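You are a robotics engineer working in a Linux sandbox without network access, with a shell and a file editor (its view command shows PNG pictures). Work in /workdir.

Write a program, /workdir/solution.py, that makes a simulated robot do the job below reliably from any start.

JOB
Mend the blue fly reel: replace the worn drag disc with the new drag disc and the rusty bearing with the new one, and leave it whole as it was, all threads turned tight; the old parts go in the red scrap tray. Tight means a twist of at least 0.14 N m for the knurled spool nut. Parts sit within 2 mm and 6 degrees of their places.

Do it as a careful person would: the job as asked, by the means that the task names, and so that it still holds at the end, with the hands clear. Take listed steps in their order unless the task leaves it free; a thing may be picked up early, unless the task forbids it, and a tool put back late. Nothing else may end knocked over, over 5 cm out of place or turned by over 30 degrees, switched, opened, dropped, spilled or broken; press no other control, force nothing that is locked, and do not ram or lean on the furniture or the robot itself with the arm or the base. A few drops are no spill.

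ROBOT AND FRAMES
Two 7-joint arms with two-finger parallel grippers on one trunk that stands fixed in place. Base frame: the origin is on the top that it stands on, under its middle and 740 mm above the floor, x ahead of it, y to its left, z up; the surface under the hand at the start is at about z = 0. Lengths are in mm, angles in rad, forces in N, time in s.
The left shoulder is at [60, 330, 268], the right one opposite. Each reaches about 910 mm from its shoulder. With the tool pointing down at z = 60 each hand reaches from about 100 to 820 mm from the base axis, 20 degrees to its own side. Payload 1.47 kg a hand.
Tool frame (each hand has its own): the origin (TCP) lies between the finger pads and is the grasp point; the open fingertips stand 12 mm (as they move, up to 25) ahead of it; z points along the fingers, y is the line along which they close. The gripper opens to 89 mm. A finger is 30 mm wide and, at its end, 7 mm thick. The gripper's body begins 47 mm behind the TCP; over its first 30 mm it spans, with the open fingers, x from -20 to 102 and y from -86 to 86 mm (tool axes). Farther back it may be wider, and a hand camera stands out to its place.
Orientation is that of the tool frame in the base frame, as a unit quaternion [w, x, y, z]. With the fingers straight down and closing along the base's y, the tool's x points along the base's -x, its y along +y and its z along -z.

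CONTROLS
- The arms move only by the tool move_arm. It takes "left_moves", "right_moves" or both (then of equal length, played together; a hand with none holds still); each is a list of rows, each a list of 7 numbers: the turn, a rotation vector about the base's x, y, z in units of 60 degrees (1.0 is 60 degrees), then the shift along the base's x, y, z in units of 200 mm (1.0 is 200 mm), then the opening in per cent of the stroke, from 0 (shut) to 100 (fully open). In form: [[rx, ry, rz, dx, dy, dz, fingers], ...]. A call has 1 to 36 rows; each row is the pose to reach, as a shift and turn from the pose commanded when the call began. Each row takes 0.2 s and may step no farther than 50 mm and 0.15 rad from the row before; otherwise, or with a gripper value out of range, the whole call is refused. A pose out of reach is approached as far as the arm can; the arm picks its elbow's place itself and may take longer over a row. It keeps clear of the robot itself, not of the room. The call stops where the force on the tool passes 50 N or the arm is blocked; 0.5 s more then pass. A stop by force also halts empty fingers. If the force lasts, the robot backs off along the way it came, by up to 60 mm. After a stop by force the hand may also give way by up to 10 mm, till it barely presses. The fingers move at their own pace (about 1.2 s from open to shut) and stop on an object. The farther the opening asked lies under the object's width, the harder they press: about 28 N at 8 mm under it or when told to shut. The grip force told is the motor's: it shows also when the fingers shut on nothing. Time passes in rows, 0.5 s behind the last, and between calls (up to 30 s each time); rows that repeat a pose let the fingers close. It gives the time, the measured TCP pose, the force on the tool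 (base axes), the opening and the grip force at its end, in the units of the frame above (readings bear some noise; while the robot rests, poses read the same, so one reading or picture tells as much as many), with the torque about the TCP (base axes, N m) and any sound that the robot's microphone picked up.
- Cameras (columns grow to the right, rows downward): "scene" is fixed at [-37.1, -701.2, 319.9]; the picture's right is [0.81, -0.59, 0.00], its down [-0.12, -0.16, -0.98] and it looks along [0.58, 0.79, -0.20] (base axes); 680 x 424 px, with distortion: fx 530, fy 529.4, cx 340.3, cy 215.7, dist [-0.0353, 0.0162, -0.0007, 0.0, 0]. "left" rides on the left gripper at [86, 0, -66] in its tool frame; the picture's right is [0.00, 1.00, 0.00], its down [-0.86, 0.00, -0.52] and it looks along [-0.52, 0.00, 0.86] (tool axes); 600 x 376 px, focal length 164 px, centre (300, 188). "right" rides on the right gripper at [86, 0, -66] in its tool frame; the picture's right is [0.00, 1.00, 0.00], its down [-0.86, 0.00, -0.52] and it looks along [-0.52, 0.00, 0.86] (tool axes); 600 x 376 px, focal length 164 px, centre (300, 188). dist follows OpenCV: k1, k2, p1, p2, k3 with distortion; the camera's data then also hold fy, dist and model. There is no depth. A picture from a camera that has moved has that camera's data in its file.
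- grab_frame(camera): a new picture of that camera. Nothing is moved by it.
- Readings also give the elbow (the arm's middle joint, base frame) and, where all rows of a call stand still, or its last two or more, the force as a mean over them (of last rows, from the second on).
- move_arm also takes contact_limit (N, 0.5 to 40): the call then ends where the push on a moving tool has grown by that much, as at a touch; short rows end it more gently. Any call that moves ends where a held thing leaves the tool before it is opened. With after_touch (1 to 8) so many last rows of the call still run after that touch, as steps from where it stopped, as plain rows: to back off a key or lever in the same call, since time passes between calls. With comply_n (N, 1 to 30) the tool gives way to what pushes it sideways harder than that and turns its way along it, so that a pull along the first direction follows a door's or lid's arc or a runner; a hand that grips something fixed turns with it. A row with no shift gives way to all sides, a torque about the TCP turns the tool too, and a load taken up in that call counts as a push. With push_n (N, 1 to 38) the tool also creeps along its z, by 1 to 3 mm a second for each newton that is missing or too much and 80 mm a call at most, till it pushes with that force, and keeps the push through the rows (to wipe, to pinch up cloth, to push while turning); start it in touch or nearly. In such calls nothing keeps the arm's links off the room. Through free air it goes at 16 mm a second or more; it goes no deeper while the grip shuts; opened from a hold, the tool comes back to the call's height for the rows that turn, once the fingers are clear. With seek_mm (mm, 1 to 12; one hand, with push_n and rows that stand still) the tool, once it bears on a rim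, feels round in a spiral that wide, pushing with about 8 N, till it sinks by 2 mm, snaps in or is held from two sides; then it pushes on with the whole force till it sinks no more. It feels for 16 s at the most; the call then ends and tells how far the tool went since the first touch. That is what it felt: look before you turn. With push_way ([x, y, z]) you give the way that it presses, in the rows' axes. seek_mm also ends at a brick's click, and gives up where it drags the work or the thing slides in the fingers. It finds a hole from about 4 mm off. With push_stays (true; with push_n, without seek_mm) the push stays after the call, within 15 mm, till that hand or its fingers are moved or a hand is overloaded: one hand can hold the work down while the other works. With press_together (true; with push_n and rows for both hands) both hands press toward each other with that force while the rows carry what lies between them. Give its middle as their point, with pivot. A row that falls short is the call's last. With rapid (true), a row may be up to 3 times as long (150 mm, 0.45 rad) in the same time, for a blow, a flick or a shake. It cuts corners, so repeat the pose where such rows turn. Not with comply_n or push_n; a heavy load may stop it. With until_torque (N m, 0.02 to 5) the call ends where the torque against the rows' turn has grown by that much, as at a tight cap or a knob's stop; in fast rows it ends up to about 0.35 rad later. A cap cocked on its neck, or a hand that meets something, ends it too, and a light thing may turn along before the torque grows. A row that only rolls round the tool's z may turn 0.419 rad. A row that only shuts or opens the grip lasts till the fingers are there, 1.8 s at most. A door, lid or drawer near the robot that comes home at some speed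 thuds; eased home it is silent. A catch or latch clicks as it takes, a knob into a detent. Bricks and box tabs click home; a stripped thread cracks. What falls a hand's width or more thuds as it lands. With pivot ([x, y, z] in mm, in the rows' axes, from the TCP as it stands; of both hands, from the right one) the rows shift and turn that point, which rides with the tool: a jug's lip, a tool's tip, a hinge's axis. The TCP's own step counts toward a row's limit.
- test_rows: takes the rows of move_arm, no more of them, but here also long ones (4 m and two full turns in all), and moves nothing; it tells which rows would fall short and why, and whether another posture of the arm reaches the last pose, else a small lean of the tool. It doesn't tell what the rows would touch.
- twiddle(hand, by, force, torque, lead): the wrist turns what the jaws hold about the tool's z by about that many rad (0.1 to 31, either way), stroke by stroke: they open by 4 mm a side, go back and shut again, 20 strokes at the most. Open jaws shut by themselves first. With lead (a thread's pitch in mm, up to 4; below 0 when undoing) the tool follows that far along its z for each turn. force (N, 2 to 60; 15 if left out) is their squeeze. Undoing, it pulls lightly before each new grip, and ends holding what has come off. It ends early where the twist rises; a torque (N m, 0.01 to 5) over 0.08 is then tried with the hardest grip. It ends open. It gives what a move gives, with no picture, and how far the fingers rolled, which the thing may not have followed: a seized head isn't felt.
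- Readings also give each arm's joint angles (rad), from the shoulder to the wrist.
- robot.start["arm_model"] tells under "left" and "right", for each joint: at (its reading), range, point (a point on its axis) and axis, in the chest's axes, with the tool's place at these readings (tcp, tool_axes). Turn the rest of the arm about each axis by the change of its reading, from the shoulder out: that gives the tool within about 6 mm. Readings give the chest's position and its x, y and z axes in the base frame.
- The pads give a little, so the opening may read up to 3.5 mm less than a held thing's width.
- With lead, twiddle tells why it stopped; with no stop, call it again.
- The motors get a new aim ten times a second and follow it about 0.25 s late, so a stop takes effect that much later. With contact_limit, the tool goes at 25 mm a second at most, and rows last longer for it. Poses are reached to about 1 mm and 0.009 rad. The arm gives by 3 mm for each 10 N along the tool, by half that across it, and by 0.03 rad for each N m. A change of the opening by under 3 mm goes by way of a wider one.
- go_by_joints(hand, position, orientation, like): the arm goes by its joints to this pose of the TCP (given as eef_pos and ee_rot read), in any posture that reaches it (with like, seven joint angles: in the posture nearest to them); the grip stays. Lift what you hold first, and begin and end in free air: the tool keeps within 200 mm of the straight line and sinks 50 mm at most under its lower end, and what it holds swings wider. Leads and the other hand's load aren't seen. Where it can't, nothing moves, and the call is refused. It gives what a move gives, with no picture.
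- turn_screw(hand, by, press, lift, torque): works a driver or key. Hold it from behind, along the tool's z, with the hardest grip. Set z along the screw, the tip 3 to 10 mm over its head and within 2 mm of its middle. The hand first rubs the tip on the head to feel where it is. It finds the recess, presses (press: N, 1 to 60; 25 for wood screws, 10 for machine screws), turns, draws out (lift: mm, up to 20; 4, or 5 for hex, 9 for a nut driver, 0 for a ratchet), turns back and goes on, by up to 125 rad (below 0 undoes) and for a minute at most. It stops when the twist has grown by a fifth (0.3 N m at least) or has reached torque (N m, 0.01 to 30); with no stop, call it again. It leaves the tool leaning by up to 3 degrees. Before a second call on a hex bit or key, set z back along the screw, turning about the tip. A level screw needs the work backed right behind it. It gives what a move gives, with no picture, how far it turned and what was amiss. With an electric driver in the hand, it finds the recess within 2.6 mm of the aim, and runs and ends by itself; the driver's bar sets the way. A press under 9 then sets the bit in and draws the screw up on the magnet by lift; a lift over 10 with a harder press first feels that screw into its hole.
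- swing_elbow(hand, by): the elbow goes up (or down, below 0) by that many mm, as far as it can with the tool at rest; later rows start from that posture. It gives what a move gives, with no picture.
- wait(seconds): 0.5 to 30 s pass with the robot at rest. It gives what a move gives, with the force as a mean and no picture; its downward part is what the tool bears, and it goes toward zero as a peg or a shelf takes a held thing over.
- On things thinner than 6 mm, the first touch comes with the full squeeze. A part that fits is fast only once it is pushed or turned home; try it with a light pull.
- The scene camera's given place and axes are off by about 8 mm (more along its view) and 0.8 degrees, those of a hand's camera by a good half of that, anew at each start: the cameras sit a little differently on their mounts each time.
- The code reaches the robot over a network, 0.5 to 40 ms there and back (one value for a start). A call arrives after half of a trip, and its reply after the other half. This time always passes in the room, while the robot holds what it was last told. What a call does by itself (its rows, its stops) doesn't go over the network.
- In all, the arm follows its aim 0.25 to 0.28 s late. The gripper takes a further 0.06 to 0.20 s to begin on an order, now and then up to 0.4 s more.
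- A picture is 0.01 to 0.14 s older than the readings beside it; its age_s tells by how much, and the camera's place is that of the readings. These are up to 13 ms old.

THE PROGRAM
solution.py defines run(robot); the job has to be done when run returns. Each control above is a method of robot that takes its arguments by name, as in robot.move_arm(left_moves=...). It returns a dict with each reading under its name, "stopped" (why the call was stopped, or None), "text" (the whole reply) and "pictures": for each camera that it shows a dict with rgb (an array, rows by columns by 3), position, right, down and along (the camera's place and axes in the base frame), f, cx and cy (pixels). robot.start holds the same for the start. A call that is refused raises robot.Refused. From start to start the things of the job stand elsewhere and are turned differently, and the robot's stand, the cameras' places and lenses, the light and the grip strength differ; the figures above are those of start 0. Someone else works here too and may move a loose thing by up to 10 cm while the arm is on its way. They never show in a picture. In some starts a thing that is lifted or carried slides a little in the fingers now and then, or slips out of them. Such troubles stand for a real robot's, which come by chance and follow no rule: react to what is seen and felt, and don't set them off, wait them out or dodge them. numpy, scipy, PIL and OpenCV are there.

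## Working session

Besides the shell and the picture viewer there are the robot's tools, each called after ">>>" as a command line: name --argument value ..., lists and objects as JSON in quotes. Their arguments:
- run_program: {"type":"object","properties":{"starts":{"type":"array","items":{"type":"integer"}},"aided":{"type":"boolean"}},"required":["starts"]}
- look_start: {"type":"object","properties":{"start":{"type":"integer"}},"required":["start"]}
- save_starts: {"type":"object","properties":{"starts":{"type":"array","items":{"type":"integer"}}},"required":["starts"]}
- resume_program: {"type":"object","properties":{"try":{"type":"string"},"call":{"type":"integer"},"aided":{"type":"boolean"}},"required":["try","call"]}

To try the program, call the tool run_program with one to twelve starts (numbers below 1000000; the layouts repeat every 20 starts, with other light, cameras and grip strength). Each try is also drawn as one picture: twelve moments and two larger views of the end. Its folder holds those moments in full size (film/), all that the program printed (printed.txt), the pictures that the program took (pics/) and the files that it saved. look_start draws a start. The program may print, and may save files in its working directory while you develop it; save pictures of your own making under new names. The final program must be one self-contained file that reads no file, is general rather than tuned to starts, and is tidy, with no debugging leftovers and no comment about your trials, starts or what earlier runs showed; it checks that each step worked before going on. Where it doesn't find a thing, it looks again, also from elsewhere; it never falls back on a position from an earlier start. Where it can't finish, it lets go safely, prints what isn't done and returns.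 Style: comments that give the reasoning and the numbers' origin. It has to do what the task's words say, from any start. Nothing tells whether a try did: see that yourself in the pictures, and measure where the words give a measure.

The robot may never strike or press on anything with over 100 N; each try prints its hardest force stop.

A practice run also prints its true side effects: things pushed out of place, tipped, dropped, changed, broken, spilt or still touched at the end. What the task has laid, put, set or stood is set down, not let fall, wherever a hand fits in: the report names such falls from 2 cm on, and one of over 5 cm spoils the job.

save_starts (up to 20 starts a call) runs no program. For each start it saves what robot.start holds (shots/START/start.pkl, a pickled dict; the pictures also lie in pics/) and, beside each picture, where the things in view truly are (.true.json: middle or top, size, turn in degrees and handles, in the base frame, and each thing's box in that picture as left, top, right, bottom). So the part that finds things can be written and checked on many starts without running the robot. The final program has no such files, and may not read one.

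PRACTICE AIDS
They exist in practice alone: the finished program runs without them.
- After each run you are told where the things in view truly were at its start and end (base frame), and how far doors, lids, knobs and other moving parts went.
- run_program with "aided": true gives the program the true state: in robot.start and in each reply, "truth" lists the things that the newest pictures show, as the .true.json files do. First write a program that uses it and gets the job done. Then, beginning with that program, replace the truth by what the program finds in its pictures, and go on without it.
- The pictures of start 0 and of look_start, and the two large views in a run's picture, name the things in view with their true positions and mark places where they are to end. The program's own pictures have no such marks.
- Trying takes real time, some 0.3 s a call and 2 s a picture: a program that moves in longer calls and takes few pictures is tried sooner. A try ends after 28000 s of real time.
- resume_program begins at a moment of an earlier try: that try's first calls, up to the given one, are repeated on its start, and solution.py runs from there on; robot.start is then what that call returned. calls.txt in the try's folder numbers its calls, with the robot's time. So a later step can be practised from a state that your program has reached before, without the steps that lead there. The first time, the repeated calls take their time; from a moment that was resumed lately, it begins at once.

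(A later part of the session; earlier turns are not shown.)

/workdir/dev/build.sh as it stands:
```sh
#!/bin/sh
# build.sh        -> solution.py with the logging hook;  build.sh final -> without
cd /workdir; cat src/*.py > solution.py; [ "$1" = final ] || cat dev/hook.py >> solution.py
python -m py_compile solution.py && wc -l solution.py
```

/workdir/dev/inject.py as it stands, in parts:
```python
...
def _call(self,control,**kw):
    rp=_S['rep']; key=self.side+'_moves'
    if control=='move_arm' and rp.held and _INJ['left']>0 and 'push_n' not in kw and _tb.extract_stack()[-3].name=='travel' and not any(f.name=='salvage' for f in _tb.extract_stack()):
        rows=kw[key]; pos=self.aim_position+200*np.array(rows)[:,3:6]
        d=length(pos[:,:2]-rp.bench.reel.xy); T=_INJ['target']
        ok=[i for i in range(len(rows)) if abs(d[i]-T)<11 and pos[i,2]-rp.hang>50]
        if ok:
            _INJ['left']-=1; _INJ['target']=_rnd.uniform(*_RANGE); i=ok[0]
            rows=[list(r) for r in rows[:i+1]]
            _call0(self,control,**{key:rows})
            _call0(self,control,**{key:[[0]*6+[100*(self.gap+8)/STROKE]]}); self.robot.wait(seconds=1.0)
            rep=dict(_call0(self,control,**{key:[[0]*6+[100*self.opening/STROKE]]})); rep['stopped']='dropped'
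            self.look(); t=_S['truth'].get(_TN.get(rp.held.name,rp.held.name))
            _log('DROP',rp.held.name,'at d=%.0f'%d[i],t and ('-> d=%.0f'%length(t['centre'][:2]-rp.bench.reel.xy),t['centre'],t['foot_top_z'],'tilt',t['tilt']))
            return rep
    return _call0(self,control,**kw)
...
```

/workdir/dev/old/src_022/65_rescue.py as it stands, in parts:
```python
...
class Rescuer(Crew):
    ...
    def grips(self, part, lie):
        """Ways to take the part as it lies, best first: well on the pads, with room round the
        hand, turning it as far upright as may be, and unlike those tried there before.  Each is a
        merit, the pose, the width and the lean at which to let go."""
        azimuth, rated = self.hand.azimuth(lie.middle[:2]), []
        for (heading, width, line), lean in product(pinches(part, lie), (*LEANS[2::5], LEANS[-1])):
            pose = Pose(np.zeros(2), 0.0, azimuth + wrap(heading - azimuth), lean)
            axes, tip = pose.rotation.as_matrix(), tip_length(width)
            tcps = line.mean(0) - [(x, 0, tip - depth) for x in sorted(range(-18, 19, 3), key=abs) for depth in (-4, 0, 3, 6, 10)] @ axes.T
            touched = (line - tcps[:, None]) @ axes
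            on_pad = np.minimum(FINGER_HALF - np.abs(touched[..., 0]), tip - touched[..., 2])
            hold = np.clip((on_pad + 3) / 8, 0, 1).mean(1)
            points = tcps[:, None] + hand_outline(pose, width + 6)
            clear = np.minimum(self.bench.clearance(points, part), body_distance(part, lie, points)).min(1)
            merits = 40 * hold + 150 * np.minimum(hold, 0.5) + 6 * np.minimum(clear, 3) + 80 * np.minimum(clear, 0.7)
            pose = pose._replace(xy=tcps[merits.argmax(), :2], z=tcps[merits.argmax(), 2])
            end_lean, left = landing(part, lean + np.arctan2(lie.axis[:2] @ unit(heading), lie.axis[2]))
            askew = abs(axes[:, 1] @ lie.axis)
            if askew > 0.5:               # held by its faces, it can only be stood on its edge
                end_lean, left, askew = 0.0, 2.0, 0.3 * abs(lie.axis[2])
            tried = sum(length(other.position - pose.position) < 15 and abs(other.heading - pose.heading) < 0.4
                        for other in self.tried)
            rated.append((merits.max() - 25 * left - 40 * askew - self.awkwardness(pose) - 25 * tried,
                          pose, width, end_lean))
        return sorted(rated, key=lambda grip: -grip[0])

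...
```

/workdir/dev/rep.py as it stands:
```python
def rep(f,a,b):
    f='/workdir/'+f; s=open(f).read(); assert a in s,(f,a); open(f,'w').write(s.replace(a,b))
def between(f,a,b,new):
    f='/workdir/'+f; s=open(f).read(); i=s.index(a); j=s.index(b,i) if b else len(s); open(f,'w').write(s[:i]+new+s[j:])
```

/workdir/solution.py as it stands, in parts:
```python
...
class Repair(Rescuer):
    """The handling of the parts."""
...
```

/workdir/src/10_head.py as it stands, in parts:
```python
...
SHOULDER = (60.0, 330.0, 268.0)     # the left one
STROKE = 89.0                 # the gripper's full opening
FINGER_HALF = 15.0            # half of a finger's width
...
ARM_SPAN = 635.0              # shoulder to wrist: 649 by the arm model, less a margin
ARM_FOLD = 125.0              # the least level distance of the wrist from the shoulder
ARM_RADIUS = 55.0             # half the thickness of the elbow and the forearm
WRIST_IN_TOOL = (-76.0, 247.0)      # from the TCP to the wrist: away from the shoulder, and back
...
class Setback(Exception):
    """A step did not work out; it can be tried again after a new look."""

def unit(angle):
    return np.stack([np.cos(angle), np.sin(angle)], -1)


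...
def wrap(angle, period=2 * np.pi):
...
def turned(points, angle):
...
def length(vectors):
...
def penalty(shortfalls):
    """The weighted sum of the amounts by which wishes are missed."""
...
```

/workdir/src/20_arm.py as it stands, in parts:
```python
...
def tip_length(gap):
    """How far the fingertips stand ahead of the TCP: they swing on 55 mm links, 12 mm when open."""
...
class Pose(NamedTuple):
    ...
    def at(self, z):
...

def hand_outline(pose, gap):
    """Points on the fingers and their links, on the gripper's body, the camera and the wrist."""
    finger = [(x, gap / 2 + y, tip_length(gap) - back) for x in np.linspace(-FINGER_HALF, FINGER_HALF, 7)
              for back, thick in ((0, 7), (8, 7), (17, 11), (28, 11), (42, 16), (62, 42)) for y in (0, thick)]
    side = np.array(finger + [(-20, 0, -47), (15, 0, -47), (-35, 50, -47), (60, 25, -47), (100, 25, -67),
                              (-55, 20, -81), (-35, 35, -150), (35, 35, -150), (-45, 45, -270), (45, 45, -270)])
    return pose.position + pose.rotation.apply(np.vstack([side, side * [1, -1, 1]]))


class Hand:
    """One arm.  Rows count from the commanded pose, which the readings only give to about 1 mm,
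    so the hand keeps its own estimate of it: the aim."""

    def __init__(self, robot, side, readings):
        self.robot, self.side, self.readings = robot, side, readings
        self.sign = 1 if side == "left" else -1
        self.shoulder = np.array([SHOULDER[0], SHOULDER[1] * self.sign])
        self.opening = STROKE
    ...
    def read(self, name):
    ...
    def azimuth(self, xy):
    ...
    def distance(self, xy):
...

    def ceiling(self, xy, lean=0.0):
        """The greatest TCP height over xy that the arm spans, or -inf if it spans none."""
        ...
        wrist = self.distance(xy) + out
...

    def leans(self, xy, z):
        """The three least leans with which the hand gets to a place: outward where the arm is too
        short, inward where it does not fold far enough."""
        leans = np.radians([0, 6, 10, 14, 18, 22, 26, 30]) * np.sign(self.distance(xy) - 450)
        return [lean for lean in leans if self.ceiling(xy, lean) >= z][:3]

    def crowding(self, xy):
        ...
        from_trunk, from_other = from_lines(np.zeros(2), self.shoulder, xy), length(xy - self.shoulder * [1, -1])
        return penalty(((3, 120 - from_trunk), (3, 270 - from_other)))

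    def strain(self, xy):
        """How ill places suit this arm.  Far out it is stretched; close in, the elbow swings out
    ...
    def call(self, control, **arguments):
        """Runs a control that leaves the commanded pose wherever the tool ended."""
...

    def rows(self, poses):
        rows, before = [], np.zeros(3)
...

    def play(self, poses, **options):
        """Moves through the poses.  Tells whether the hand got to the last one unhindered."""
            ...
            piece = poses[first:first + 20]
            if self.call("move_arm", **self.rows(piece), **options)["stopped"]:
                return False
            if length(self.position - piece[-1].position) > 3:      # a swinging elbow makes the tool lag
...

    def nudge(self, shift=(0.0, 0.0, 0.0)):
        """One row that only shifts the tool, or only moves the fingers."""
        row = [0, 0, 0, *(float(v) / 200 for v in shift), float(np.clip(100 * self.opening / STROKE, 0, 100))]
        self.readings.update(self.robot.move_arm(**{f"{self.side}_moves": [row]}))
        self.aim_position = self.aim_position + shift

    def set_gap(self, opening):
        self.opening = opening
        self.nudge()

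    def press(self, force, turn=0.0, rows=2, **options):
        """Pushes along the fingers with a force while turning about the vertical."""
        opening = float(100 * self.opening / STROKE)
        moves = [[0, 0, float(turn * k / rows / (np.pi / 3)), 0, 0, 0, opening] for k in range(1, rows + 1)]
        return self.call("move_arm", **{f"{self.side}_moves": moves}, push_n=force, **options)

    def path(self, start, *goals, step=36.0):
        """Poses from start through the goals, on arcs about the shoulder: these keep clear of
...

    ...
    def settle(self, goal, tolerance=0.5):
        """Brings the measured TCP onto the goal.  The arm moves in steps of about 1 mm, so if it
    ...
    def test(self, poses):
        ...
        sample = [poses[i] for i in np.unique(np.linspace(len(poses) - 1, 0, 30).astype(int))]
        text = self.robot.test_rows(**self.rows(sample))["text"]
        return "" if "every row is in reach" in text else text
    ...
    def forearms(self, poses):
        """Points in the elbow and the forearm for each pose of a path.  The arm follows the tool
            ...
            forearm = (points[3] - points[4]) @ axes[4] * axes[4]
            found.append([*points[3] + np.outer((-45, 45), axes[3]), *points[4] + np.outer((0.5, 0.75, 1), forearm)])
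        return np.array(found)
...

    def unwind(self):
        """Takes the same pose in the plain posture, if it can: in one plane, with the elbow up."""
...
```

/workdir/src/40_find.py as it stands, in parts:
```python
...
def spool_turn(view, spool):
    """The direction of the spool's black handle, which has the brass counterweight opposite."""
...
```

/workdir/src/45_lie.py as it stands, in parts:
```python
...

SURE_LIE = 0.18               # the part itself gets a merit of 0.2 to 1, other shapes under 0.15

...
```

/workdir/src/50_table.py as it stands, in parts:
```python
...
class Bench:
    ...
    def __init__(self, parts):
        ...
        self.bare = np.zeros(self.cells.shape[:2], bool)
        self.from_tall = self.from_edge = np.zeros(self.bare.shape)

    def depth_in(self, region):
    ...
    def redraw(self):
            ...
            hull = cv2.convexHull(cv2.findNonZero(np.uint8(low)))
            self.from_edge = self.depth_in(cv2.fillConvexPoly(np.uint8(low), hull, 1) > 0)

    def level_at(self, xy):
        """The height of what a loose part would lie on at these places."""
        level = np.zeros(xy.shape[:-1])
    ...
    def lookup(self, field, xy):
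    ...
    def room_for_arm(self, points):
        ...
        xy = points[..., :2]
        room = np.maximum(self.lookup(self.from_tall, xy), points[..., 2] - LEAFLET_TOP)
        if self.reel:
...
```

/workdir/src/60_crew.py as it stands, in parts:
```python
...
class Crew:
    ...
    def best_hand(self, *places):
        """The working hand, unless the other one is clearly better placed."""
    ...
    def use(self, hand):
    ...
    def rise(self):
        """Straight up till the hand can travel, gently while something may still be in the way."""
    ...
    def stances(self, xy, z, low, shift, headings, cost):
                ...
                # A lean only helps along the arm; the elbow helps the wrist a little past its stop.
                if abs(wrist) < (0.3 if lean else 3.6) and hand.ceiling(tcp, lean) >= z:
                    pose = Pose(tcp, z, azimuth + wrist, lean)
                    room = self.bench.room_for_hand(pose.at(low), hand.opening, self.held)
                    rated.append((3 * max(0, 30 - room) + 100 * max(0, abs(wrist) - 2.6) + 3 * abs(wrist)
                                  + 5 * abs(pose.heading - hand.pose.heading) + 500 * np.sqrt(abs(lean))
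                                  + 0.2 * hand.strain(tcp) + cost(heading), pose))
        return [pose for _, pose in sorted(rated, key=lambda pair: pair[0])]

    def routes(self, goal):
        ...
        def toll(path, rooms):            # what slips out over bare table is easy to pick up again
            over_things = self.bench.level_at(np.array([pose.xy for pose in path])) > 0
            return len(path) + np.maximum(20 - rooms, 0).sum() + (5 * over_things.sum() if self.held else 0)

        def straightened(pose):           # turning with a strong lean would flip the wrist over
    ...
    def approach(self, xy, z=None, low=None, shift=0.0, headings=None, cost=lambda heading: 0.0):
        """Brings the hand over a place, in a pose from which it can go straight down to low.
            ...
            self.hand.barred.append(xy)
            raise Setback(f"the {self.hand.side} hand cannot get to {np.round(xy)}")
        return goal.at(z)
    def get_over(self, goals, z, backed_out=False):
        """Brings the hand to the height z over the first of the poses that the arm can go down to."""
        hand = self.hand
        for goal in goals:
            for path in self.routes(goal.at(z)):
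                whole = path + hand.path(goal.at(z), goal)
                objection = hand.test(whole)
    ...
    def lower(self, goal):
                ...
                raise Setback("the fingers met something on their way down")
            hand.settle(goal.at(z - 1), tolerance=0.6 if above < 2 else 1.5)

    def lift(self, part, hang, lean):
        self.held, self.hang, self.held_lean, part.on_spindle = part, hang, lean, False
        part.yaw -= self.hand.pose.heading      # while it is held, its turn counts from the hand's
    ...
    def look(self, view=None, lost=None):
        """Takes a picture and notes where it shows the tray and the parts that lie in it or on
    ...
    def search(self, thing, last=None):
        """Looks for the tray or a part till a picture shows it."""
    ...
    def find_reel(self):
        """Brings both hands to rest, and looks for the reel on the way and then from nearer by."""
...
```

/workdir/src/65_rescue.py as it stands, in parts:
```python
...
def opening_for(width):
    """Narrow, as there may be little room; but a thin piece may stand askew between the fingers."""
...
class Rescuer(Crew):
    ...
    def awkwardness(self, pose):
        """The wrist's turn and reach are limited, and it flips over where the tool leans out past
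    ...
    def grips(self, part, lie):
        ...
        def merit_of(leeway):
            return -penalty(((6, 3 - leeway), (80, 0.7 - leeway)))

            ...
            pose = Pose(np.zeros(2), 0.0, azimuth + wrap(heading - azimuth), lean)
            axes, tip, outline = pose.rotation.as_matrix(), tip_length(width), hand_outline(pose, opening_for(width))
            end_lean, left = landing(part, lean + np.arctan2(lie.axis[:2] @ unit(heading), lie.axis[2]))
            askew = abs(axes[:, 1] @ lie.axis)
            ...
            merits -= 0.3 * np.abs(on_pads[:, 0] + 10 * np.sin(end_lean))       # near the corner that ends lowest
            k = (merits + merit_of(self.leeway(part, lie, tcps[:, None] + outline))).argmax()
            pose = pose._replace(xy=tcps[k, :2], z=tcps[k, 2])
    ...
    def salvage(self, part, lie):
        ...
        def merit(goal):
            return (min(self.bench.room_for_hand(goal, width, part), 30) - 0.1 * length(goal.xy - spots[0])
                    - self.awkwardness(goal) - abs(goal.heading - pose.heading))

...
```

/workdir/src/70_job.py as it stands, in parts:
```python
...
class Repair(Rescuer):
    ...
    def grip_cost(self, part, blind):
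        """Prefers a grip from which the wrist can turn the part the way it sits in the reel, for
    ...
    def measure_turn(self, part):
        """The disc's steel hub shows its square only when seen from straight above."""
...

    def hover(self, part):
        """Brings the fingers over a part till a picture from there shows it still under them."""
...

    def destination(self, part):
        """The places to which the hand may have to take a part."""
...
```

```bash
cd /workdir && python - <<'E'
import sys; sys.path.insert(0,'dev')
from rep import *
rep('src/45_lie.py','SURE_LIE = 0.18               # the part itself gets a merit of 0.2 to 1, other shapes under 0.15','SURE_LIE = 0.14               # the part itself gets a merit of 0.15 to 1, other shapes under 0.12')
A='src/20_arm.py'
between(A,'def hand_outline','class Hand','''def finger_outline(pose, gap):
    """Points on the fingers and their links."""
    side = np.array([(x, gap / 2 + y, tip_length(gap) - back) for x in np.linspace(-FINGER_HALF, FINGER_HALF, 7)
                     for back, thick in ((0, 7), (8, 7), (17, 11), (28, 11), (42, 16), (52, 29), (62, 42))
                     for y in (0, thick)])
    return pose.position + pose.rotation.apply(np.vstack([side, side * [1, -1, 1]]))


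def hand_outline(pose, gap):
    """The same and a net of points that runs from the wrist over the gripper's back, its front and
    the camera to the wrist again."""
    side = np.array([(-45, 45, -270), (-35, 35, -150), (-55, 20, -81), (-35, 50, -47), (15, 25, -47),
                     (60, 25, -47), (100, 25, -67), (35, 35, -150), (45, 45, -270)])
    side = np.linspace(side[:-1], side[1:], 5)
    body = np.linspace(side, side * [1, -1, 1], 7).reshape(-1, 3)
    return np.vstack([finger_outline(pose, gap), pose.position + pose.rotation.apply(body)])


''')
between(A,'    def ceiling','    def leans','''    def wrist_reach(self, xy, lean):
        return self.distance(xy) + turned(WRIST_IN_TOOL, lean)[0]

    def ceiling(self, xy, lean=0.0):
        """The greatest TCP height over xy that the arm spans, or -inf if it spans none."""
        wrist, up = self.wrist_reach(xy, lean), turned(WRIST_IN_TOOL, lean)[1]
        return SHOULDER[2] - up + np.sqrt(ARM_SPAN ** 2 - wrist ** 2) if ARM_FOLD < wrist < ARM_SPAN else -np.inf

''')
rep(A,'np.outer((0.5, 0.75, 1), forearm)','np.outer(np.linspace(0.1, 1, 5), forearm)')
rep(A,'''            if self.call("move_arm", **self.rows(piece), **options)["stopped"]:
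''','''            rows = self.rows(piece)
            # A tool that was left askew may need several rows to get onto the path.
            count = int(max(length(rows[0, :3]) / 0.14, length(rows[0, 3:6]) / 0.245)) + 1
            lead_in = np.linspace(rows[0] * [0, 0, 0, 0, 0, 0, 1], rows[0], count, endpoint=False)[1:]
            if self.move([*lead_in, *rows], **options)["stopped"]:
''')
between(A,'    def rows(self','    def play','''    def row(self, turn=(0, 0, 0), shift=(0, 0, 0)):
        return [*np.divide(turn, np.pi / 3), *np.divide(shift, 200), np.clip(100 * self.opening / STROKE, 0, 100)]

    def rows(self, poses):
        rows, before = [], np.zeros(3)
        for pose in poses:
            turn = (pose.rotation * self.aim_rotation.inv()).as_rotvec()
            if length(turn - before) > np.pi:       # go on past half a turn, not back round
                turn -= 2 * np.pi * turn / length(turn)
            before = turn
            rows.append(self.row(turn, pose.position - self.aim_position))
        return np.array(rows)

    def move(self, rows, **options):
        return self.call("move_arm", **{f"{self.side}_moves": np.array(rows).tolist()}, **options)

''')
between(A,'    def nudge','    def path','''    def nudge(self, shift=(0.0, 0.0, 0.0)):
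        """One row that only shifts the tool, or only moves the fingers."""
        position, rotation = self.aim_position + shift, self.aim_rotation
        self.move([self.row(shift=shift)])
        if length(position - self.position) < 5:        # else it was out of reach
            self.aim_position, self.aim_rotation = position, rotation

    def set_gap(self, opening):
        self.opening = opening
        self.nudge()

    def press(self, force, turn=0.0, rows=2, **options):
        """Pushes along the fingers with a force while turning about the vertical."""
        self.move([self.row((0, 0, turn * k / rows)) for k in range(1, rows + 1)], push_n=force, **options)

''')
rep(A,'''self.robot.test_rows(**self.rows(sample))["text"]''','''self.robot.test_rows(**{f"{self.side}_moves": self.rows(sample).tolist()})["text"]''')
rep(A,'''    def unwind(self):''','''    def raise_elbow(self):
        """As the wrist turns, the elbow creeps out sideways and down."""
        aside = turned(self.read("elbow")[:2] - self.shoulder, -self.azimuth(self.pose.wrist))[1]
        if abs(aside) > 100:
            with suppress(self.robot.Refused):
                self.call("swing_elbow", hand=self.side, by=300)

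    def unwind(self):''')
T='src/50_table.py'
rep(T,'self.from_tall = self.from_edge = np','self.from_tall = self.from_edge = self.from_standing = np')
rep(T,'''hull, 1) > 0)
''','''hull, 1) > 0)
        # What is unseen beside and behind the robot, or at the rim of the view, is merely hidden.
        self.from_standing = self.depth_in(low | (self.from_edge < 50) | (self.cells[..., 0] < SHOULDER[0] + 110))
''')
rep(T,'room = np.maximum(self.lookup(self.from_tall, xy), points','room = np.maximum(self.lookup(self.from_standing, xy), points')
C='src/60_crew.py'
between(C,'                    rated.append((3 * max(0, 30','        return [pose for _, pose','''                    shortfalls = ((3, 30 - room), (100, abs(wrist) - 2.6), (3, abs(wrist)), (500, np.sqrt(abs(lean))),
                                  (5, abs(pose.heading - hand.pose.heading)), (0.2, hand.strain(tcp)),
                                  (15, ARM_FOLD + 20 - hand.wrist_reach(tcp, lean)))
                    rated.append((penalty(shortfalls) + cost(heading), pose))
''')
rep(C,'''            return len(path) + np.maximum(20 - rooms, 0).sum() + (5 * over_things.sum() if self.held else 0)
''','''            sag = max(450 - hand.forearms(path)[-1, 0, 2], 0)
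            return len(path) + np.maximum(20 - rooms, 0).sum() + sag / 5 + (5 * over_things.sum() if self.held else 0)
''')
rep(C,'''        hand = self.hand
        for goal in goals:
''','''        hand = self.hand
        hand.raise_elbow()
        for goal in goals:
''')
rep(C,'''            hand.settle(goal.at(z - 1), tolerance=0.6 if above < 2 else 1.5)
''','''            hand.settle(goal.at(z - 1), tolerance=0.6 if above < 2 else 1.5)
        if length(hand.position - goal.position) > 4:
            raise Setback("the fingers do not get down")
''')
R='src/65_rescue.py'
rep(R,'''            return -penalty(((6, 3 - leeway), (80, 0.7 - leeway)))''','''            return -penalty(((6 + 8 * len(self.tried), 3 - leeway), (80, 0.7 - leeway)))''')
rep(R,'''            axes, tip, outline = pose.rotation.as_matrix(), tip_length(width), hand_outline(pose, opening_for(width))
''','''            axes, tip = pose.rotation.as_matrix(), tip_length(width)
            fingers, outline = finger_outline(pose, opening_for(width)), hand_outline(pose, opening_for(width))
''')
rep(R,'tcps[:, None] + outline))','tcps[:, None] + fingers))')
J='src/70_job.py'
between(J,'    def hover','    def destination','''    def sight(self, part, blind):
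        """Brings the fingers over a part, and gives that pose if a picture shows it still there."""
        self.rise()
        self.hand.set_gap(part.width + (8 if part.on_spindle else 14))
        if part is self.disc and not part.on_spindle and not self.measure_turn(part):
            return None
        before = part.xy
        pose = self.approach(part.xy, low=part.level + part.grip_height + tip_length(part.width),
                             cost=self.grip_cost(part, blind))
        view = self.look()
        if part is self.spool and part in self.seen:
            part.yaw = wrap(spool_turn(view, part) - self.bench.handle)
        if part.on_spindle or part in self.seen and length(part.xy - before) < (3 if part.period else 6):
            return pose._replace(xy=part.xy)
        return None

    def hover(self, part):
        """Follows a part, with either hand, till it is under the fingers."""
        blind = []
        for _ in range(7):
            self.use(self.best_hand(part.xy, *self.destination(part)))
            with suppress(OutOfReach):
                if pose := self.sight(part, blind):
                    return pose
                if part not in self.seen:
                    blind.append(self.hand.pose.heading)
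                    self.search(part, part.xy)
        raise Setback(f"no hand gets over the {part.name}")

''')
rep('src/10_head.py','''def unit(angle):''','''class OutOfReach(Setback):
    """The working hand finds no way to a place."""


def unit(angle):''')
rep(C,'raise Setback(f"the {self.hand.side} hand cannot get to','raise OutOfReach(f"the {self.hand.side} hand cannot get to')
rep('dev/inject.py',"_tb.extract_stack()[-3].name=='travel'","_tb.extract_stack()[-4].name=='travel'")
E
dev/build.sh; grep -v "ELB\|PIC" runs/034_start238/log.txt | sed -n '/^\[16[6-9] /,/^\[192 /p' | sed -E 's/\.0//g; s/right_m=/n/; s/left_mo=/n/; s/move_arm//; s/F \[[^]]*\]//' | awk '/ARM/{a++; if(a>3) next} /test/{t++; if(t>3) next} {print}' | cut -c1-175 | head -30
```

```text
2029 solution.py
[167 467]   .  l n3 [269.3, 347.9, 112.1] h0  g 58.1 el [-115, 246, 492] j [-0.4, -0.9, 0.3, -0.3] 
[169 468]    sees spool [289, 199, 0] e[-0.8, -0.3] | rusty bearing [302, 383, 4] e[1.2, -0.3] | (unseen clutch plate [409, 291, 6] t0) | worn drag disc [300, 332, 4] e[0.5, -
[169 468] STEP new drag disc cpu 26
[169 468] FIT left new drag disc
[169 468] PRESENT left new drag disc
[169 468] REST left
[171 473]   .  l n14 [417.6, 298.9, 500.9] h-5  g 58.1 el [43, 297, 560] j [-0.4, -0.3, 0.4, -0.1] 
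[172 474]   .  r n1 [419.1, -299.8, 500.8] h5  g 64.1 el [47, -360, 565] j [0.5, -0.2, -0.4, 0.1] 
[172 474] MEASURE_TURN right new drag disc
[173 474] ARM right False room -79 start 240 pose 30/33 pt 1 [-146, -548, 241] to [-38, -153, 112]
[174 474] ARM right False room -79 start 240 pose 30/33 pt 1 [-146, -548, 241] to [-38, -153, 112]
[175 474] ARM right False room -79 start 240 pose 30/33 pt 1 [-146, -548, 241] to [-38, -153, 112]
[179 479]   .  r n20 [210.1, -114, 238.1] h134  g 64.1 el [9, -490, 514] j [1.2, -0.8, -0.2, -1.2] 
[180 482]   .  r n10 [98.3, -116.7, 111.4] h-165  g 64.1 el [67, -513, 507] j [1.6, -0.8, -0.2, -1.9] 
[182 483]    sees spool nut [158, -80, 0] e[-0.9, 0.1] | new drag disc [30, -135, 0] e[-0.3, -0.4] | new bearing [215, -98, 0] e[-0.4, 0.8]
[182 483] TURN True 3 true 3
[183 483]   test and would fall short: row 30 (row 30: the arm would meet the robot's body; short by 6 mm and 0 rad; no clear posture reaches the last pose from here; it does 
[184 483]   test hand would fall short: row 30 (row 30: the arm would meet the robot's body; short by 6 mm and 0 rad; no clear posture reaches the last pose from here; it does
[185 483]   test nd would fall short: row 30 (row 30: the arm would meet the robot's body; short by 7 mm and 0 rad; no clear posture reaches the last pose from here; it does w
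[191 483] !! pick Setback('the right hand cannot get to [  30. -135.]')
[191 483] !! present Setback('the right hand cannot get to [  30. -135.]')
[191 483] !! fit Setback('the right hand cannot get to [  30. -135.]')
[191 483] RECOVER right new drag disc
[191 483] RETRIEVE right new drag disc
[191 483] REST right
[193 490]   .  r n20 [335.8, -177.2, 376.3] h66  g 64.1 el [-9, -420, 543] j [0.8, -0.6, -0.2, -0.5] 
[194 492]   .  r n10 [418.7, -298.6, 501] h5  g 64.1 el [50, -356, 565] j [0.5, -0.2, -0.3, 0.1] 
[195 493]   .  l n1 contact=20 [417.3, 299.9, 500.6] h-5  g 58.1 el [39, 299, 565] j [-0.4, -0.3, 0.4, -0.1] 
[196 494]   .  l n1 [417.3, 299.9, 500.6] h-5  g 88.9 el [39, 299, 564] j [-0.4, -0.3, 0.4, -0.1] 
[198 499]   .  l n20 [311.1, -35.3, 499.8] h-127  g 88.9 el [116, 279, 559] j [0.2, 0.1, 0.9, -1.2] 
```

```bash
cd /workdir && python - <<'E'
import sys; sys.path.insert(0,'dev')
from rep import *
rep('src/10_head.py','ARM_FOLD = 125.0              # the least level distance of the wrist from the shoulder','ARM_FOLD = 105.0              # their least level distance; from 40 more on, the elbow has to swing out')
A='src/20_arm.py'; C='src/60_crew.py'
rep(A,'The three least leans','The four least leans'); rep(A,'>= z][:3]','>= z][:4]')
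rep(C,'''if abs(wrist) < (0.3 if lean else 3.6) and hand.ceiling(tcp, lean) >= z:''','''along = lean * np.cos(wrist)
                if abs(wrist) < (1.0 if lean else 3.6) and hand.ceiling(tcp, along) >= z:''')
rep(C,'''((3, 30 - room), (100, abs(wrist) - 2.6), (3, abs(wrist)), (500, np.sqrt(abs(lean))),
                                  (5, abs(pose.heading - hand.pose.heading)), (0.2, hand.strain(tcp)),
                                  (15, ARM_FOLD + 20 - hand.wrist_reach(tcp, lean)))''','''((3, 30 - room), (100, abs(wrist) - 2.6), (60 if lean else 3, abs(wrist)),
                                  (500, np.sqrt(abs(lean))), (5, abs(pose.heading - hand.pose.heading)),
                                  (0.2, hand.strain(tcp)), (10, ARM_FOLD + 40 - hand.wrist_reach(tcp, along)))''')
E
dev/build.sh final; cat >> solution.py <<'E'
def run(robot):
    import time
    rp=Repair(robot); rp.find_reel()
    rp.travel=lambda path:None; N=[0]; t0=Hand.test
    def test(s,p): N[0]+=1; return t0(s,p) if N[0]<25 else 'no clear posture'
    Hand.test=test
    for y in range(0,-330,-40):
        line='%4d '%y
        for x in (-20,20,60,100,140):
            xy=np.array([x,y],float)
            if length(xy)<80 or length(xy-(60,-330))<95: line+='%-22s|'%''; continue
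            cell=''
            for h in rp.hands:
                rp.hand=h; h.opening=50; N[0]=0
                try: p=rp.approach(xy,low=24); cell+='%s%d:%.0f/%.0f '%(h.side[0]*(1+(h.strain(xy)<min(o.strain(xy) for o in rp.hands)+1)),N[0],np.degrees(p.lean),np.degrees(p.heading-h.azimuth(xy)))
                except Setback: h.barred=[]; cell+='%s%d:- '%(h.side[0]*(1+(h.strain(xy)<min(o.strain(xy) for o in rp.hands)+1)),N[0])
            line+='%-22s|'%cell
        print(line)
    print(time.process_time())
E
```

```text
1903 solution.py
```

>>> run_program --starts '[0]' --aided true

```text
start 0: the program ran to its end; ended at 274 s after 300 calls; force stops 0; side effects: none; picture: runs/035_start0/film.png
truly, at the start (base frame, mm): new drag disc middle [364.0, -241.0, 5.0], turned -158.0 degrees; new bearing middle [354.0, 125.0, 4.0], turned -43.0 degrees; reel spool middle [348.0, 0.0, 52.0], turned -90.0 degrees; knurled spool nut middle [348.0, 0.0, 72.0], turned -90.0 degrees; red scrap tray top [448.0, 300.0, 4.0], turned -93.0 degrees; scrap tray middle [448.0, 300.0, 11.0], turned -93.0 degrees; reel leaflet middle [598.0, -26.0, 133.0], turned -80.0 degrees
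truly, at the end (base frame, mm): new drag disc middle [364.0, -241.0, 5.0], turned -158.0 degrees; new bearing middle [354.0, 125.0, 4.0], turned -43.0 degrees; reel spool middle [348.0, 0.0, 52.0], turned -90.0 degrees; knurled spool nut middle [348.0, 0.0, 72.0], turned -90.0 degrees; red scrap tray top [448.0, 300.0, 4.0], turned -93.0 degrees
   0                       |                      |                      |rr1:-0/-68 ll1:-0/83  |rr1:-0/-76 ll1:-0/76  |
 -40                       |                      |                      |r1:-0/-97 ll1:-0/69   |r1:-0/-75 ll1:-0/63   |
 -80 rr4:-0/-63 l71:-      |rr5:-0/-144 l1:-0/6   |rr1:-0/-150 l1:-0/30  |r1:-0/-81 ll1:-0/84   |r1:-0/-57 ll1:-0/64   |
-120 rr1:-0/-111 l1:0/100  |rr1:-0/-116 l1:0/80   |rr1:-0/-105 l1:0/75   |rr1:-0/-79 l1:0/70    |r1:-0/-54 ll1:0/65    |
-160 rr1:-10/-25 l11:0/69  |r1:-10/0 ll76:-       |r1:-14/-30 ll7:0/90   |r1:-10/0 ll1:0/70     |r1:-10/0 ll1:0/66     |
-200 r1:-18/-32 ll56:-     |r1:-18/-2 ll56:-      |r1:-26/-30 ll52:-     |r1:-22/0 ll2:0/131    |r1:-18/0 ll1:0/96     |
-240 r1:-26/-27 ll56:-     |r1:-30/-24 ll56:-     |                      |r1:-30/0 ll56:-       |r1:-26/0 ll63:-       |
-280                       |                      |                      |                      |                      |
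-320                       |                      |                      |                      |                      |
267.835648207
```

```bash
cd /workdir && python - <<'E'
import sys; sys.path.insert(0,'dev')
from rep import *
rep('src/20_arm.py','(3, 270 - from_other)))','(3, 270 - from_other), (20, 200 - from_other)))')
rep('src/65_rescue.py','''                    - self.awkwardness(goal) - abs(goal.heading - pose.heading))''','''                    - 0.05 * hand.strain(goal.xy) - self.awkwardness(goal) - abs(goal.heading - pose.heading))''')
E
dev/build.sh
```

```text
2030 solution.py
```

>>> run_program --starts '[262,263,266,278,267,269,282,283,298,265,273,279]' --aided true

```text
start 262: the program ran to its end; ended at 1548 s after 826 calls; force stops 0; side effects: none; picture: runs/036_start262/film.png
truly, at the start (base frame, mm): new drag disc middle [197.0, -309.0, 5.0], turned -26.0 degrees; new bearing middle [12.0, -176.0, 4.0], turned -146.0 degrees; reel spool middle [198.0, -100.0, 52.0], turned -90.0 degrees; knurled spool nut middle [198.0, -100.0, 72.0], turned -90.0 degrees; red scrap tray top [298.0, 200.0, 4.0], turned -93.0 degrees; reel leaflet middle [479.0, -121.0, 133.0], turned -93.0 degrees; reel oil bottle middle [528.0, -620.0, 48.0], turned -90.0 degrees; scrap tray middle [298.0, 200.0, 11.0], turned -93.0 degrees; reel cleaner bottle middle [548.0, -710.0, 70.0], turned -90.0 degrees
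truly, at the end (base frame, mm): new drag disc middle [27.0, -271.0, 5.0], turned -98.0 degrees; clutch plate middle [280.0, -253.0, 6.0], turned -90.0 degrees; new bearing middle [12.0, -176.0, 4.0], turned -146.0 degrees; reel spool middle [220.0, 49.0, 24.0], turned -90.0 degrees; knurled spool nut middle [299.0, 39.0, 6.0], turned 0.0 degrees; worn drag disc middle [298.0, 217.0, 9.0], turned 59.0 degrees; rusty bearing middle [296.0, 165.0, 8.0], turned -180.0 degrees; red scrap tray top [298.0, 200.0, 4.0], turned -93.0 degrees
Trying again: the new drag disc has left the fingers.
Trying again: the fingers did not close on the new drag disc.
Trying again: the fingers did not close on the new drag disc.
Stopped: the new drag disc is nowhere to be seen. Not done: fit the new drag disc, fit the clutch plate, fit the new bearing, fit the spool, tighten the spool nut, turn back the spool.

start 263: the program ran to its end; ended at 1113 s after 382 calls; force stops 0; side effects: none; picture: runs/036_start263/film.png
truly, at the start (base frame, mm): new drag disc middle [19.0, -103.0, 5.0], turned -53.0 degrees; new bearing middle [57.0, -206.0, 4.0], turned -110.0 degrees; reel spool middle [148.0, 0.0, 52.0], turned -90.0 degrees; knurled spool nut middle [148.0, 0.0, 72.0], turned -90.0 degrees; red scrap tray top [248.0, 300.0, 4.0], turned -93.0 degrees; reel leaflet middle [416.0, -17.0, 133.0], turned -101.0 degrees; scrap tray middle [248.0, 300.0, 11.0], turned -93.0 degrees
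truly, at the end (base frame, mm): reel spool middle [148.0, 0.0, 52.0], turned -90.0 degrees; knurled spool nut middle [148.0, 0.0, 72.0], turned -89.0 degrees; worn drag disc middle [248.0, 317.0, 9.0], turned -94.0 degrees; rusty bearing middle [248.0, 265.0, 8.0], turned 89.0 degrees; red scrap tray top [248.0, 300.0, 4.0], turned -93.0 degrees
The reel is mended and the old parts are in the tray.

start 266: the program ran to its end; ended at 1108 s after 398 calls; force stops 0; side effects: none; picture: runs/036_start266/film.png
truly, at the start (base frame, mm): new drag disc middle [154.0, -232.0, 5.0], turned -149.0 degrees; new bearing middle [258.0, -230.0, 4.0], turned -36.0 degrees; reel spool middle [148.0, -50.0, 52.0], turned -90.0 degrees; knurled spool nut middle [148.0, -50.0, 72.0], turned -90.0 degrees; red scrap tray top [248.0, 250.0, 4.0], turned -93.0 degrees; reel oil bottle middle [478.0, -570.0, 48.0], turned -90.0 degrees; reel cleaner bottle middle [498.0, -660.0, 70.0], turned -90.0 degrees; reel leaflet middle [401.0, -140.0, 133.0], turned -92.0 degrees; scrap tray middle [248.0, 250.0, 11.0], turned -93.0 degrees
truly, at the end (base frame, mm): reel spool middle [148.0, -50.0, 52.0], turned -90.0 degrees; knurled spool nut middle [148.0, -50.0, 72.0], turned -17.0 degrees; worn drag disc middle [247.0, 266.0, 9.0], turned 75.0 degrees; rusty bearing middle [244.0, 217.0, 8.0], turned -180.0 degrees; red scrap tray top [248.0, 250.0, 4.0], turned -93.0 degrees; reel leaflet middle [401.0, -140.0, 133.0], turned -92.0 degrees
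The reel is mended and the old parts are in the tray.

start 278: the program ran to its end; ended at 1104 s after 434 calls; force stops 0; side effects: none; picture: runs/036_start278/film.png
truly, at the start (base frame, mm): new drag disc middle [30.0, -135.0, 5.0], turned 3.0 degrees; new bearing middle [215.0, -99.0, 4.0], turned -77.0 degrees; reel spool middle [198.0, 50.0, 52.0], turned -90.0 degrees; knurled spool nut middle [198.0, 50.0, 72.0], turned -90.0 degrees; red scrap tray top [298.0, 350.0, 4.0], turned -93.0 degrees; scrap tray middle [298.0, 350.0, 11.0], turned -93.0 degrees; reel leaflet middle [446.0, -48.0, 133.0], turned -101.0 degrees
truly, at the end (base frame, mm): reel spool middle [198.0, 50.0, 52.0], turned -89.0 degrees; knurled spool nut middle [198.0, 50.0, 72.0], turned 35.0 degrees; worn drag disc middle [295.0, 333.0, 9.0], turned -105.0 degrees; rusty bearing middle [299.0, 384.0, 8.0], turned -76.0 degrees; red scrap tray top [298.0, 350.0, 4.0], turned -93.0 degrees
Trying again: the fingers met something on their way down.
The reel is mended and the old parts are in the tray.

start 267: the program ran to its end; ended at 936 s after 486 calls; force stops 0; side effects: none; picture: runs/036_start267/film.png
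truly, at the start (base frame, mm): new drag disc middle [692.0, -156.0, 5.0], turned -63.0 degrees; new bearing middle [682.0, 201.0, 4.0], turned 44.0 degrees; reel spool middle [500.0, 48.0, 52.0], turned 0.0 degrees; knurled spool nut middle [500.0, 48.0, 72.0], turned 0.0 degrees; red scrap tray top [200.0, 148.0, 4.0], turned -3.0 degrees; reel leaflet middle [529.0, 353.0, 133.0], turned -2.0 degrees; scrap tray middle [200.0, 148.0, 11.0], turned -3.0 degrees
truly, at the end (base frame, mm): new drag disc middle [500.0, 48.0, 30.0], turned -90.0 degrees; new bearing middle [500.0, 47.0, 49.0], turned 46.0 degrees; reel spool middle [500.0, 48.0, 52.0], turned 0.0 degrees; knurled spool nut middle [500.0, 48.0, 72.0], turned 44.0 degrees; worn drag disc middle [182.0, 149.0, 9.0], turned 0.0 degrees; rusty bearing middle [235.0, 147.0, 8.0], turned 90.0 degrees; red scrap tray top [200.0, 148.0, 4.0], turned -3.0 degrees; reel leaflet middle [529.0, 353.0, 133.0], turned -2.0 degrees
The reel is mended and the old parts are in the tray.

start 269: the program ran to its end; ended at 836 s after 327 calls; force stops 0; side effects: none; picture: runs/036_start269/film.png
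truly, at the start (base frame, mm): new drag disc middle [536.0, -94.0, 5.0], turned -89.0 degrees; new bearing middle [735.0, -30.0, 4.0], turned -24.0 degrees; reel spool middle [500.0, 48.0, 52.0], turned 0.0 degrees; knurled spool nut middle [500.0, 48.0, 72.0], turned 0.0 degrees; red scrap tray top [200.0, 148.0, 4.0], turned -3.0 degrees; reel leaflet middle [425.0, 336.0, 133.0], turned 2.0 degrees; scrap tray middle [200.0, 148.0, 11.0], turned -3.0 degrees
truly, at the end (base frame, mm): new drag disc middle [500.0, 47.0, 30.0], turned -90.0 degrees; new bearing middle [500.0, 48.0, 49.0], turned -40.0 degrees; reel spool middle [500.0, 48.0, 52.0], turned 0.0 degrees; knurled spool nut middle [500.0, 48.0, 72.0], turned 44.0 degrees; worn drag disc middle [183.0, 151.0, 9.0], turned -60.0 degrees; rusty bearing middle [233.0, 148.0, 8.0], turned 120.0 degrees; red scrap tray top [200.0, 148.0, 4.0], turned -3.0 degrees; reel leaflet middle [425.0, 336.0, 133.0], turned 2.0 degrees
The reel is mended and the old parts are in the tray.

start 282: the program ran to its end; ended at 1246 s after 547 calls; force stops 0; side effects: none; picture: runs/036_start282/film.png
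truly, at the start (base frame, mm): new drag disc middle [197.0, -309.0, 5.0], turned -26.0 degrees; new bearing middle [12.0, -176.0, 4.0], turned -146.0 degrees; reel spool middle [198.0, -100.0, 52.0], turned -90.0 degrees; knurled spool nut middle [198.0, -100.0, 72.0], turned -90.0 degrees; red scrap tray top [298.0, 200.0, 4.0], turned -93.0 degrees; reel leaflet middle [479.0, -121.0, 133.0], turned -93.0 degrees; reel oil bottle middle [528.0, -620.0, 48.0], turned -90.0 degrees; reel cleaner bottle middle [548.0, -710.0, 70.0], turned -90.0 degrees; scrap tray middle [298.0, 200.0, 11.0], turned -93.0 degrees
truly, at the end (base frame, mm): reel spool middle [198.0, -100.0, 52.0], turned -90.0 degrees; knurled spool nut middle [198.0, -100.0, 72.0], turned -42.0 degrees; worn drag disc middle [297.0, 219.0, 9.0], turned 60.0 degrees; rusty bearing middle [295.0, 165.0, 8.0], turned -180.0 degrees; red scrap tray top [298.0, 200.0, 4.0], turned -93.0 degrees
Trying again: the clutch plate does not go down to its seat.
Trying again: the clutch plate does not go down to its seat.
Trying again: the clutch plate has left the fingers.
Trying again: the clutch plate does not go down to its seat.
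The reel is mended and the old parts are in the tray.

start 283: the program ran to its end; ended at 126 s after 43 calls; force stops 0; side effects: none; picture: runs/036_start283/film.png
truly, at the start (base frame, mm): new drag disc middle [19.0, -103.0, 5.0], turned -53.0 degrees; new bearing middle [57.0, -206.0, 4.0], turned -110.0 degrees; reel spool middle [148.0, 0.0, 52.0], turned -90.0 degrees; knurled spool nut middle [148.0, 0.0, 72.0], turned -90.0 degrees; red scrap tray top [248.0, 300.0, 4.0], turned -93.0 degrees; reel leaflet middle [416.0, -17.0, 133.0], turned -100.0 degrees; scrap tray middle [248.0, 300.0, 11.0], turned -93.0 degrees
truly, at the end (base frame, mm): new drag disc middle [19.0, -103.0, 5.0], turned -53.0 degrees; new bearing middle [57.0, -206.0, 4.0], turned -110.0 degrees; reel spool middle [148.0, 0.0, 52.0], turned -90.0 degrees; knurled spool nut middle [148.0, 0.0, 72.0], turned -90.0 degrees; red scrap tray top [248.0, 300.0, 4.0], turned -93.0 degrees
Stopped: the reel cannot be measured. Not done: take off the spool nut, take off the spool, scrap the rusty bearing, take off the clutch plate, scrap the worn drag disc, fit the new drag disc, fit the clutch plate, fit the new bearing, fit the spool, tighten the spool nut, turn back the spool.

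start 298: the program ran to its end; ended at 967 s after 344 calls; force stops 0; side effects: none; picture: runs/036_start298/film.png
truly, at the start (base frame, mm): new drag disc middle [30.0, -135.0, 5.0], turned 3.0 degrees; new bearing middle [215.0, -99.0, 4.0], turned -77.0 degrees; reel spool middle [198.0, 50.0, 52.0], turned -90.0 degrees; knurled spool nut middle [198.0, 50.0, 72.0], turned -90.0 degrees; red scrap tray top [298.0, 350.0, 4.0], turned -93.0 degrees; reel leaflet middle [446.0, -48.0, 133.0], turned -101.0 degrees; scrap tray middle [298.0, 350.0, 11.0], turned -93.0 degrees
truly, at the end (base frame, mm): reel spool middle [198.0, 50.0, 52.0], turned -90.0 degrees; knurled spool nut middle [198.0, 50.0, 72.0], turned 35.0 degrees; worn drag disc middle [295.0, 333.0, 9.0], turned 15.0 degrees; rusty bearing middle [300.0, 387.0, 8.0], turned -75.0 degrees; red scrap tray top [298.0, 352.0, 4.0], turned -93.0 degrees
The reel is mended and the old parts are in the tray.

start 265: the program ran to its end; ended at 810 s after 303 calls; force stops 0; side effects: none; picture: runs/036_start265/film.png
truly, at the start (base frame, mm): new drag disc middle [158.0, -33.0, 5.0], turned -132.0 degrees; new bearing middle [283.0, -166.0, 4.0], turned 69.0 degrees; reel spool middle [298.0, 0.0, 52.0], turned -90.0 degrees; knurled spool nut middle [298.0, 0.0, 72.0], turned -90.0 degrees; red scrap tray top [398.0, 300.0, 4.0], turned -93.0 degrees; reel leaflet middle [524.0, -162.0, 133.0], turned -97.0 degrees; scrap tray middle [398.0, 300.0, 11.0], turned -93.0 degrees
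truly, at the end (base frame, mm): new drag disc middle [298.0, 0.0, 30.0], turned -90.0 degrees; clutch plate middle [298.0, 0.0, 40.0], turned -90.0 degrees; new bearing middle [298.0, 0.0, 49.0], turned 69.0 degrees; reel spool middle [298.0, 0.0, 52.0], turned -87.0 degrees; knurled spool nut middle [298.0, 0.0, 72.0], turned 27.0 degrees; worn drag disc middle [402.0, 318.0, 9.0], turned -92.0 degrees; rusty bearing middle [397.0, 267.0, 8.0], turned -75.0 degrees; red scrap tray top [398.0, 300.0, 4.0], turned -93.0 degrees
The reel is mended and the old parts are in the tray.

start 273: the program ran to its end; ended at 953 s after 385 calls; force stops 0; side effects: none; picture: runs/036_start273/film.png
truly, at the start (base frame, mm): new drag disc middle [212.0, -322.0, 5.0], turned 73.0 degrees; new bearing middle [165.0, -64.0, 4.0], turned -71.0 degrees; reel spool middle [248.0, -150.0, 52.0], turned -90.0 degrees; knurled spool nut middle [248.0, -150.0, 72.0], turned -90.0 degrees; red scrap tray top [348.0, 150.0, 4.0], turned -93.0 degrees; reel leaflet middle [513.0, -190.0, 133.0], turned -80.0 degrees; scrap tray middle [348.0, 150.0, 11.0], turned -93.0 degrees; reel oil bottle middle [578.0, -670.0, 48.0], turned -90.0 degrees
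truly, at the end (base frame, mm): reel spool middle [248.0, -150.0, 52.0], turned -88.0 degrees; knurled spool nut middle [248.0, -150.0, 72.0], turned -16.0 degrees; worn drag disc middle [347.0, 169.0, 9.0], turned -90.0 degrees; rusty bearing middle [347.0, 117.0, 8.0], turned -165.0 degrees; red scrap tray top [348.0, 150.0, 4.0], turned -93.0 degrees; reel leaflet middle [513.0, -190.0, 133.0], turned -80.0 degrees
Trying again: the spool has left the fingers.
The reel is mended and the old parts are in the tray.

start 279: the program ran to its end; ended at 870 s after 339 calls; force stops 0; side effects: none; picture: runs/036_start279/film.png
truly, at the start (base frame, mm): new drag disc middle [292.0, -300.0, 5.0], turned -70.0 degrees; new bearing middle [154.0, -187.0, 4.0], turned -7.0 degrees; reel spool middle [248.0, -150.0, 52.0], turned -90.0 degrees; knurled spool nut middle [248.0, -150.0, 72.0], turned -90.0 degrees; red scrap tray top [348.0, 150.0, 4.0], turned -93.0 degrees; reel leaflet middle [524.0, -126.0, 133.0], turned -92.0 degrees; scrap tray middle [348.0, 150.0, 11.0], turned -93.0 degrees; reel oil bottle middle [578.0, -670.0, 48.0], turned -90.0 degrees; reel cleaner bottle middle [598.0, -760.0, 70.0], turned -90.0 degrees
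truly, at the end (base frame, mm): reel spool middle [248.0, -150.0, 52.0], turned -90.0 degrees; knurled spool nut middle [248.0, -150.0, 72.0], turned -166.0 degrees; worn drag disc middle [351.0, 168.0, 9.0], turned -15.0 degrees; rusty bearing middle [347.0, 118.0, 8.0], turned 0.0 degrees; red scrap tray top [348.0, 150.0, 4.0], turned -93.0 degrees
The reel is mended and the old parts are in the tray.
```

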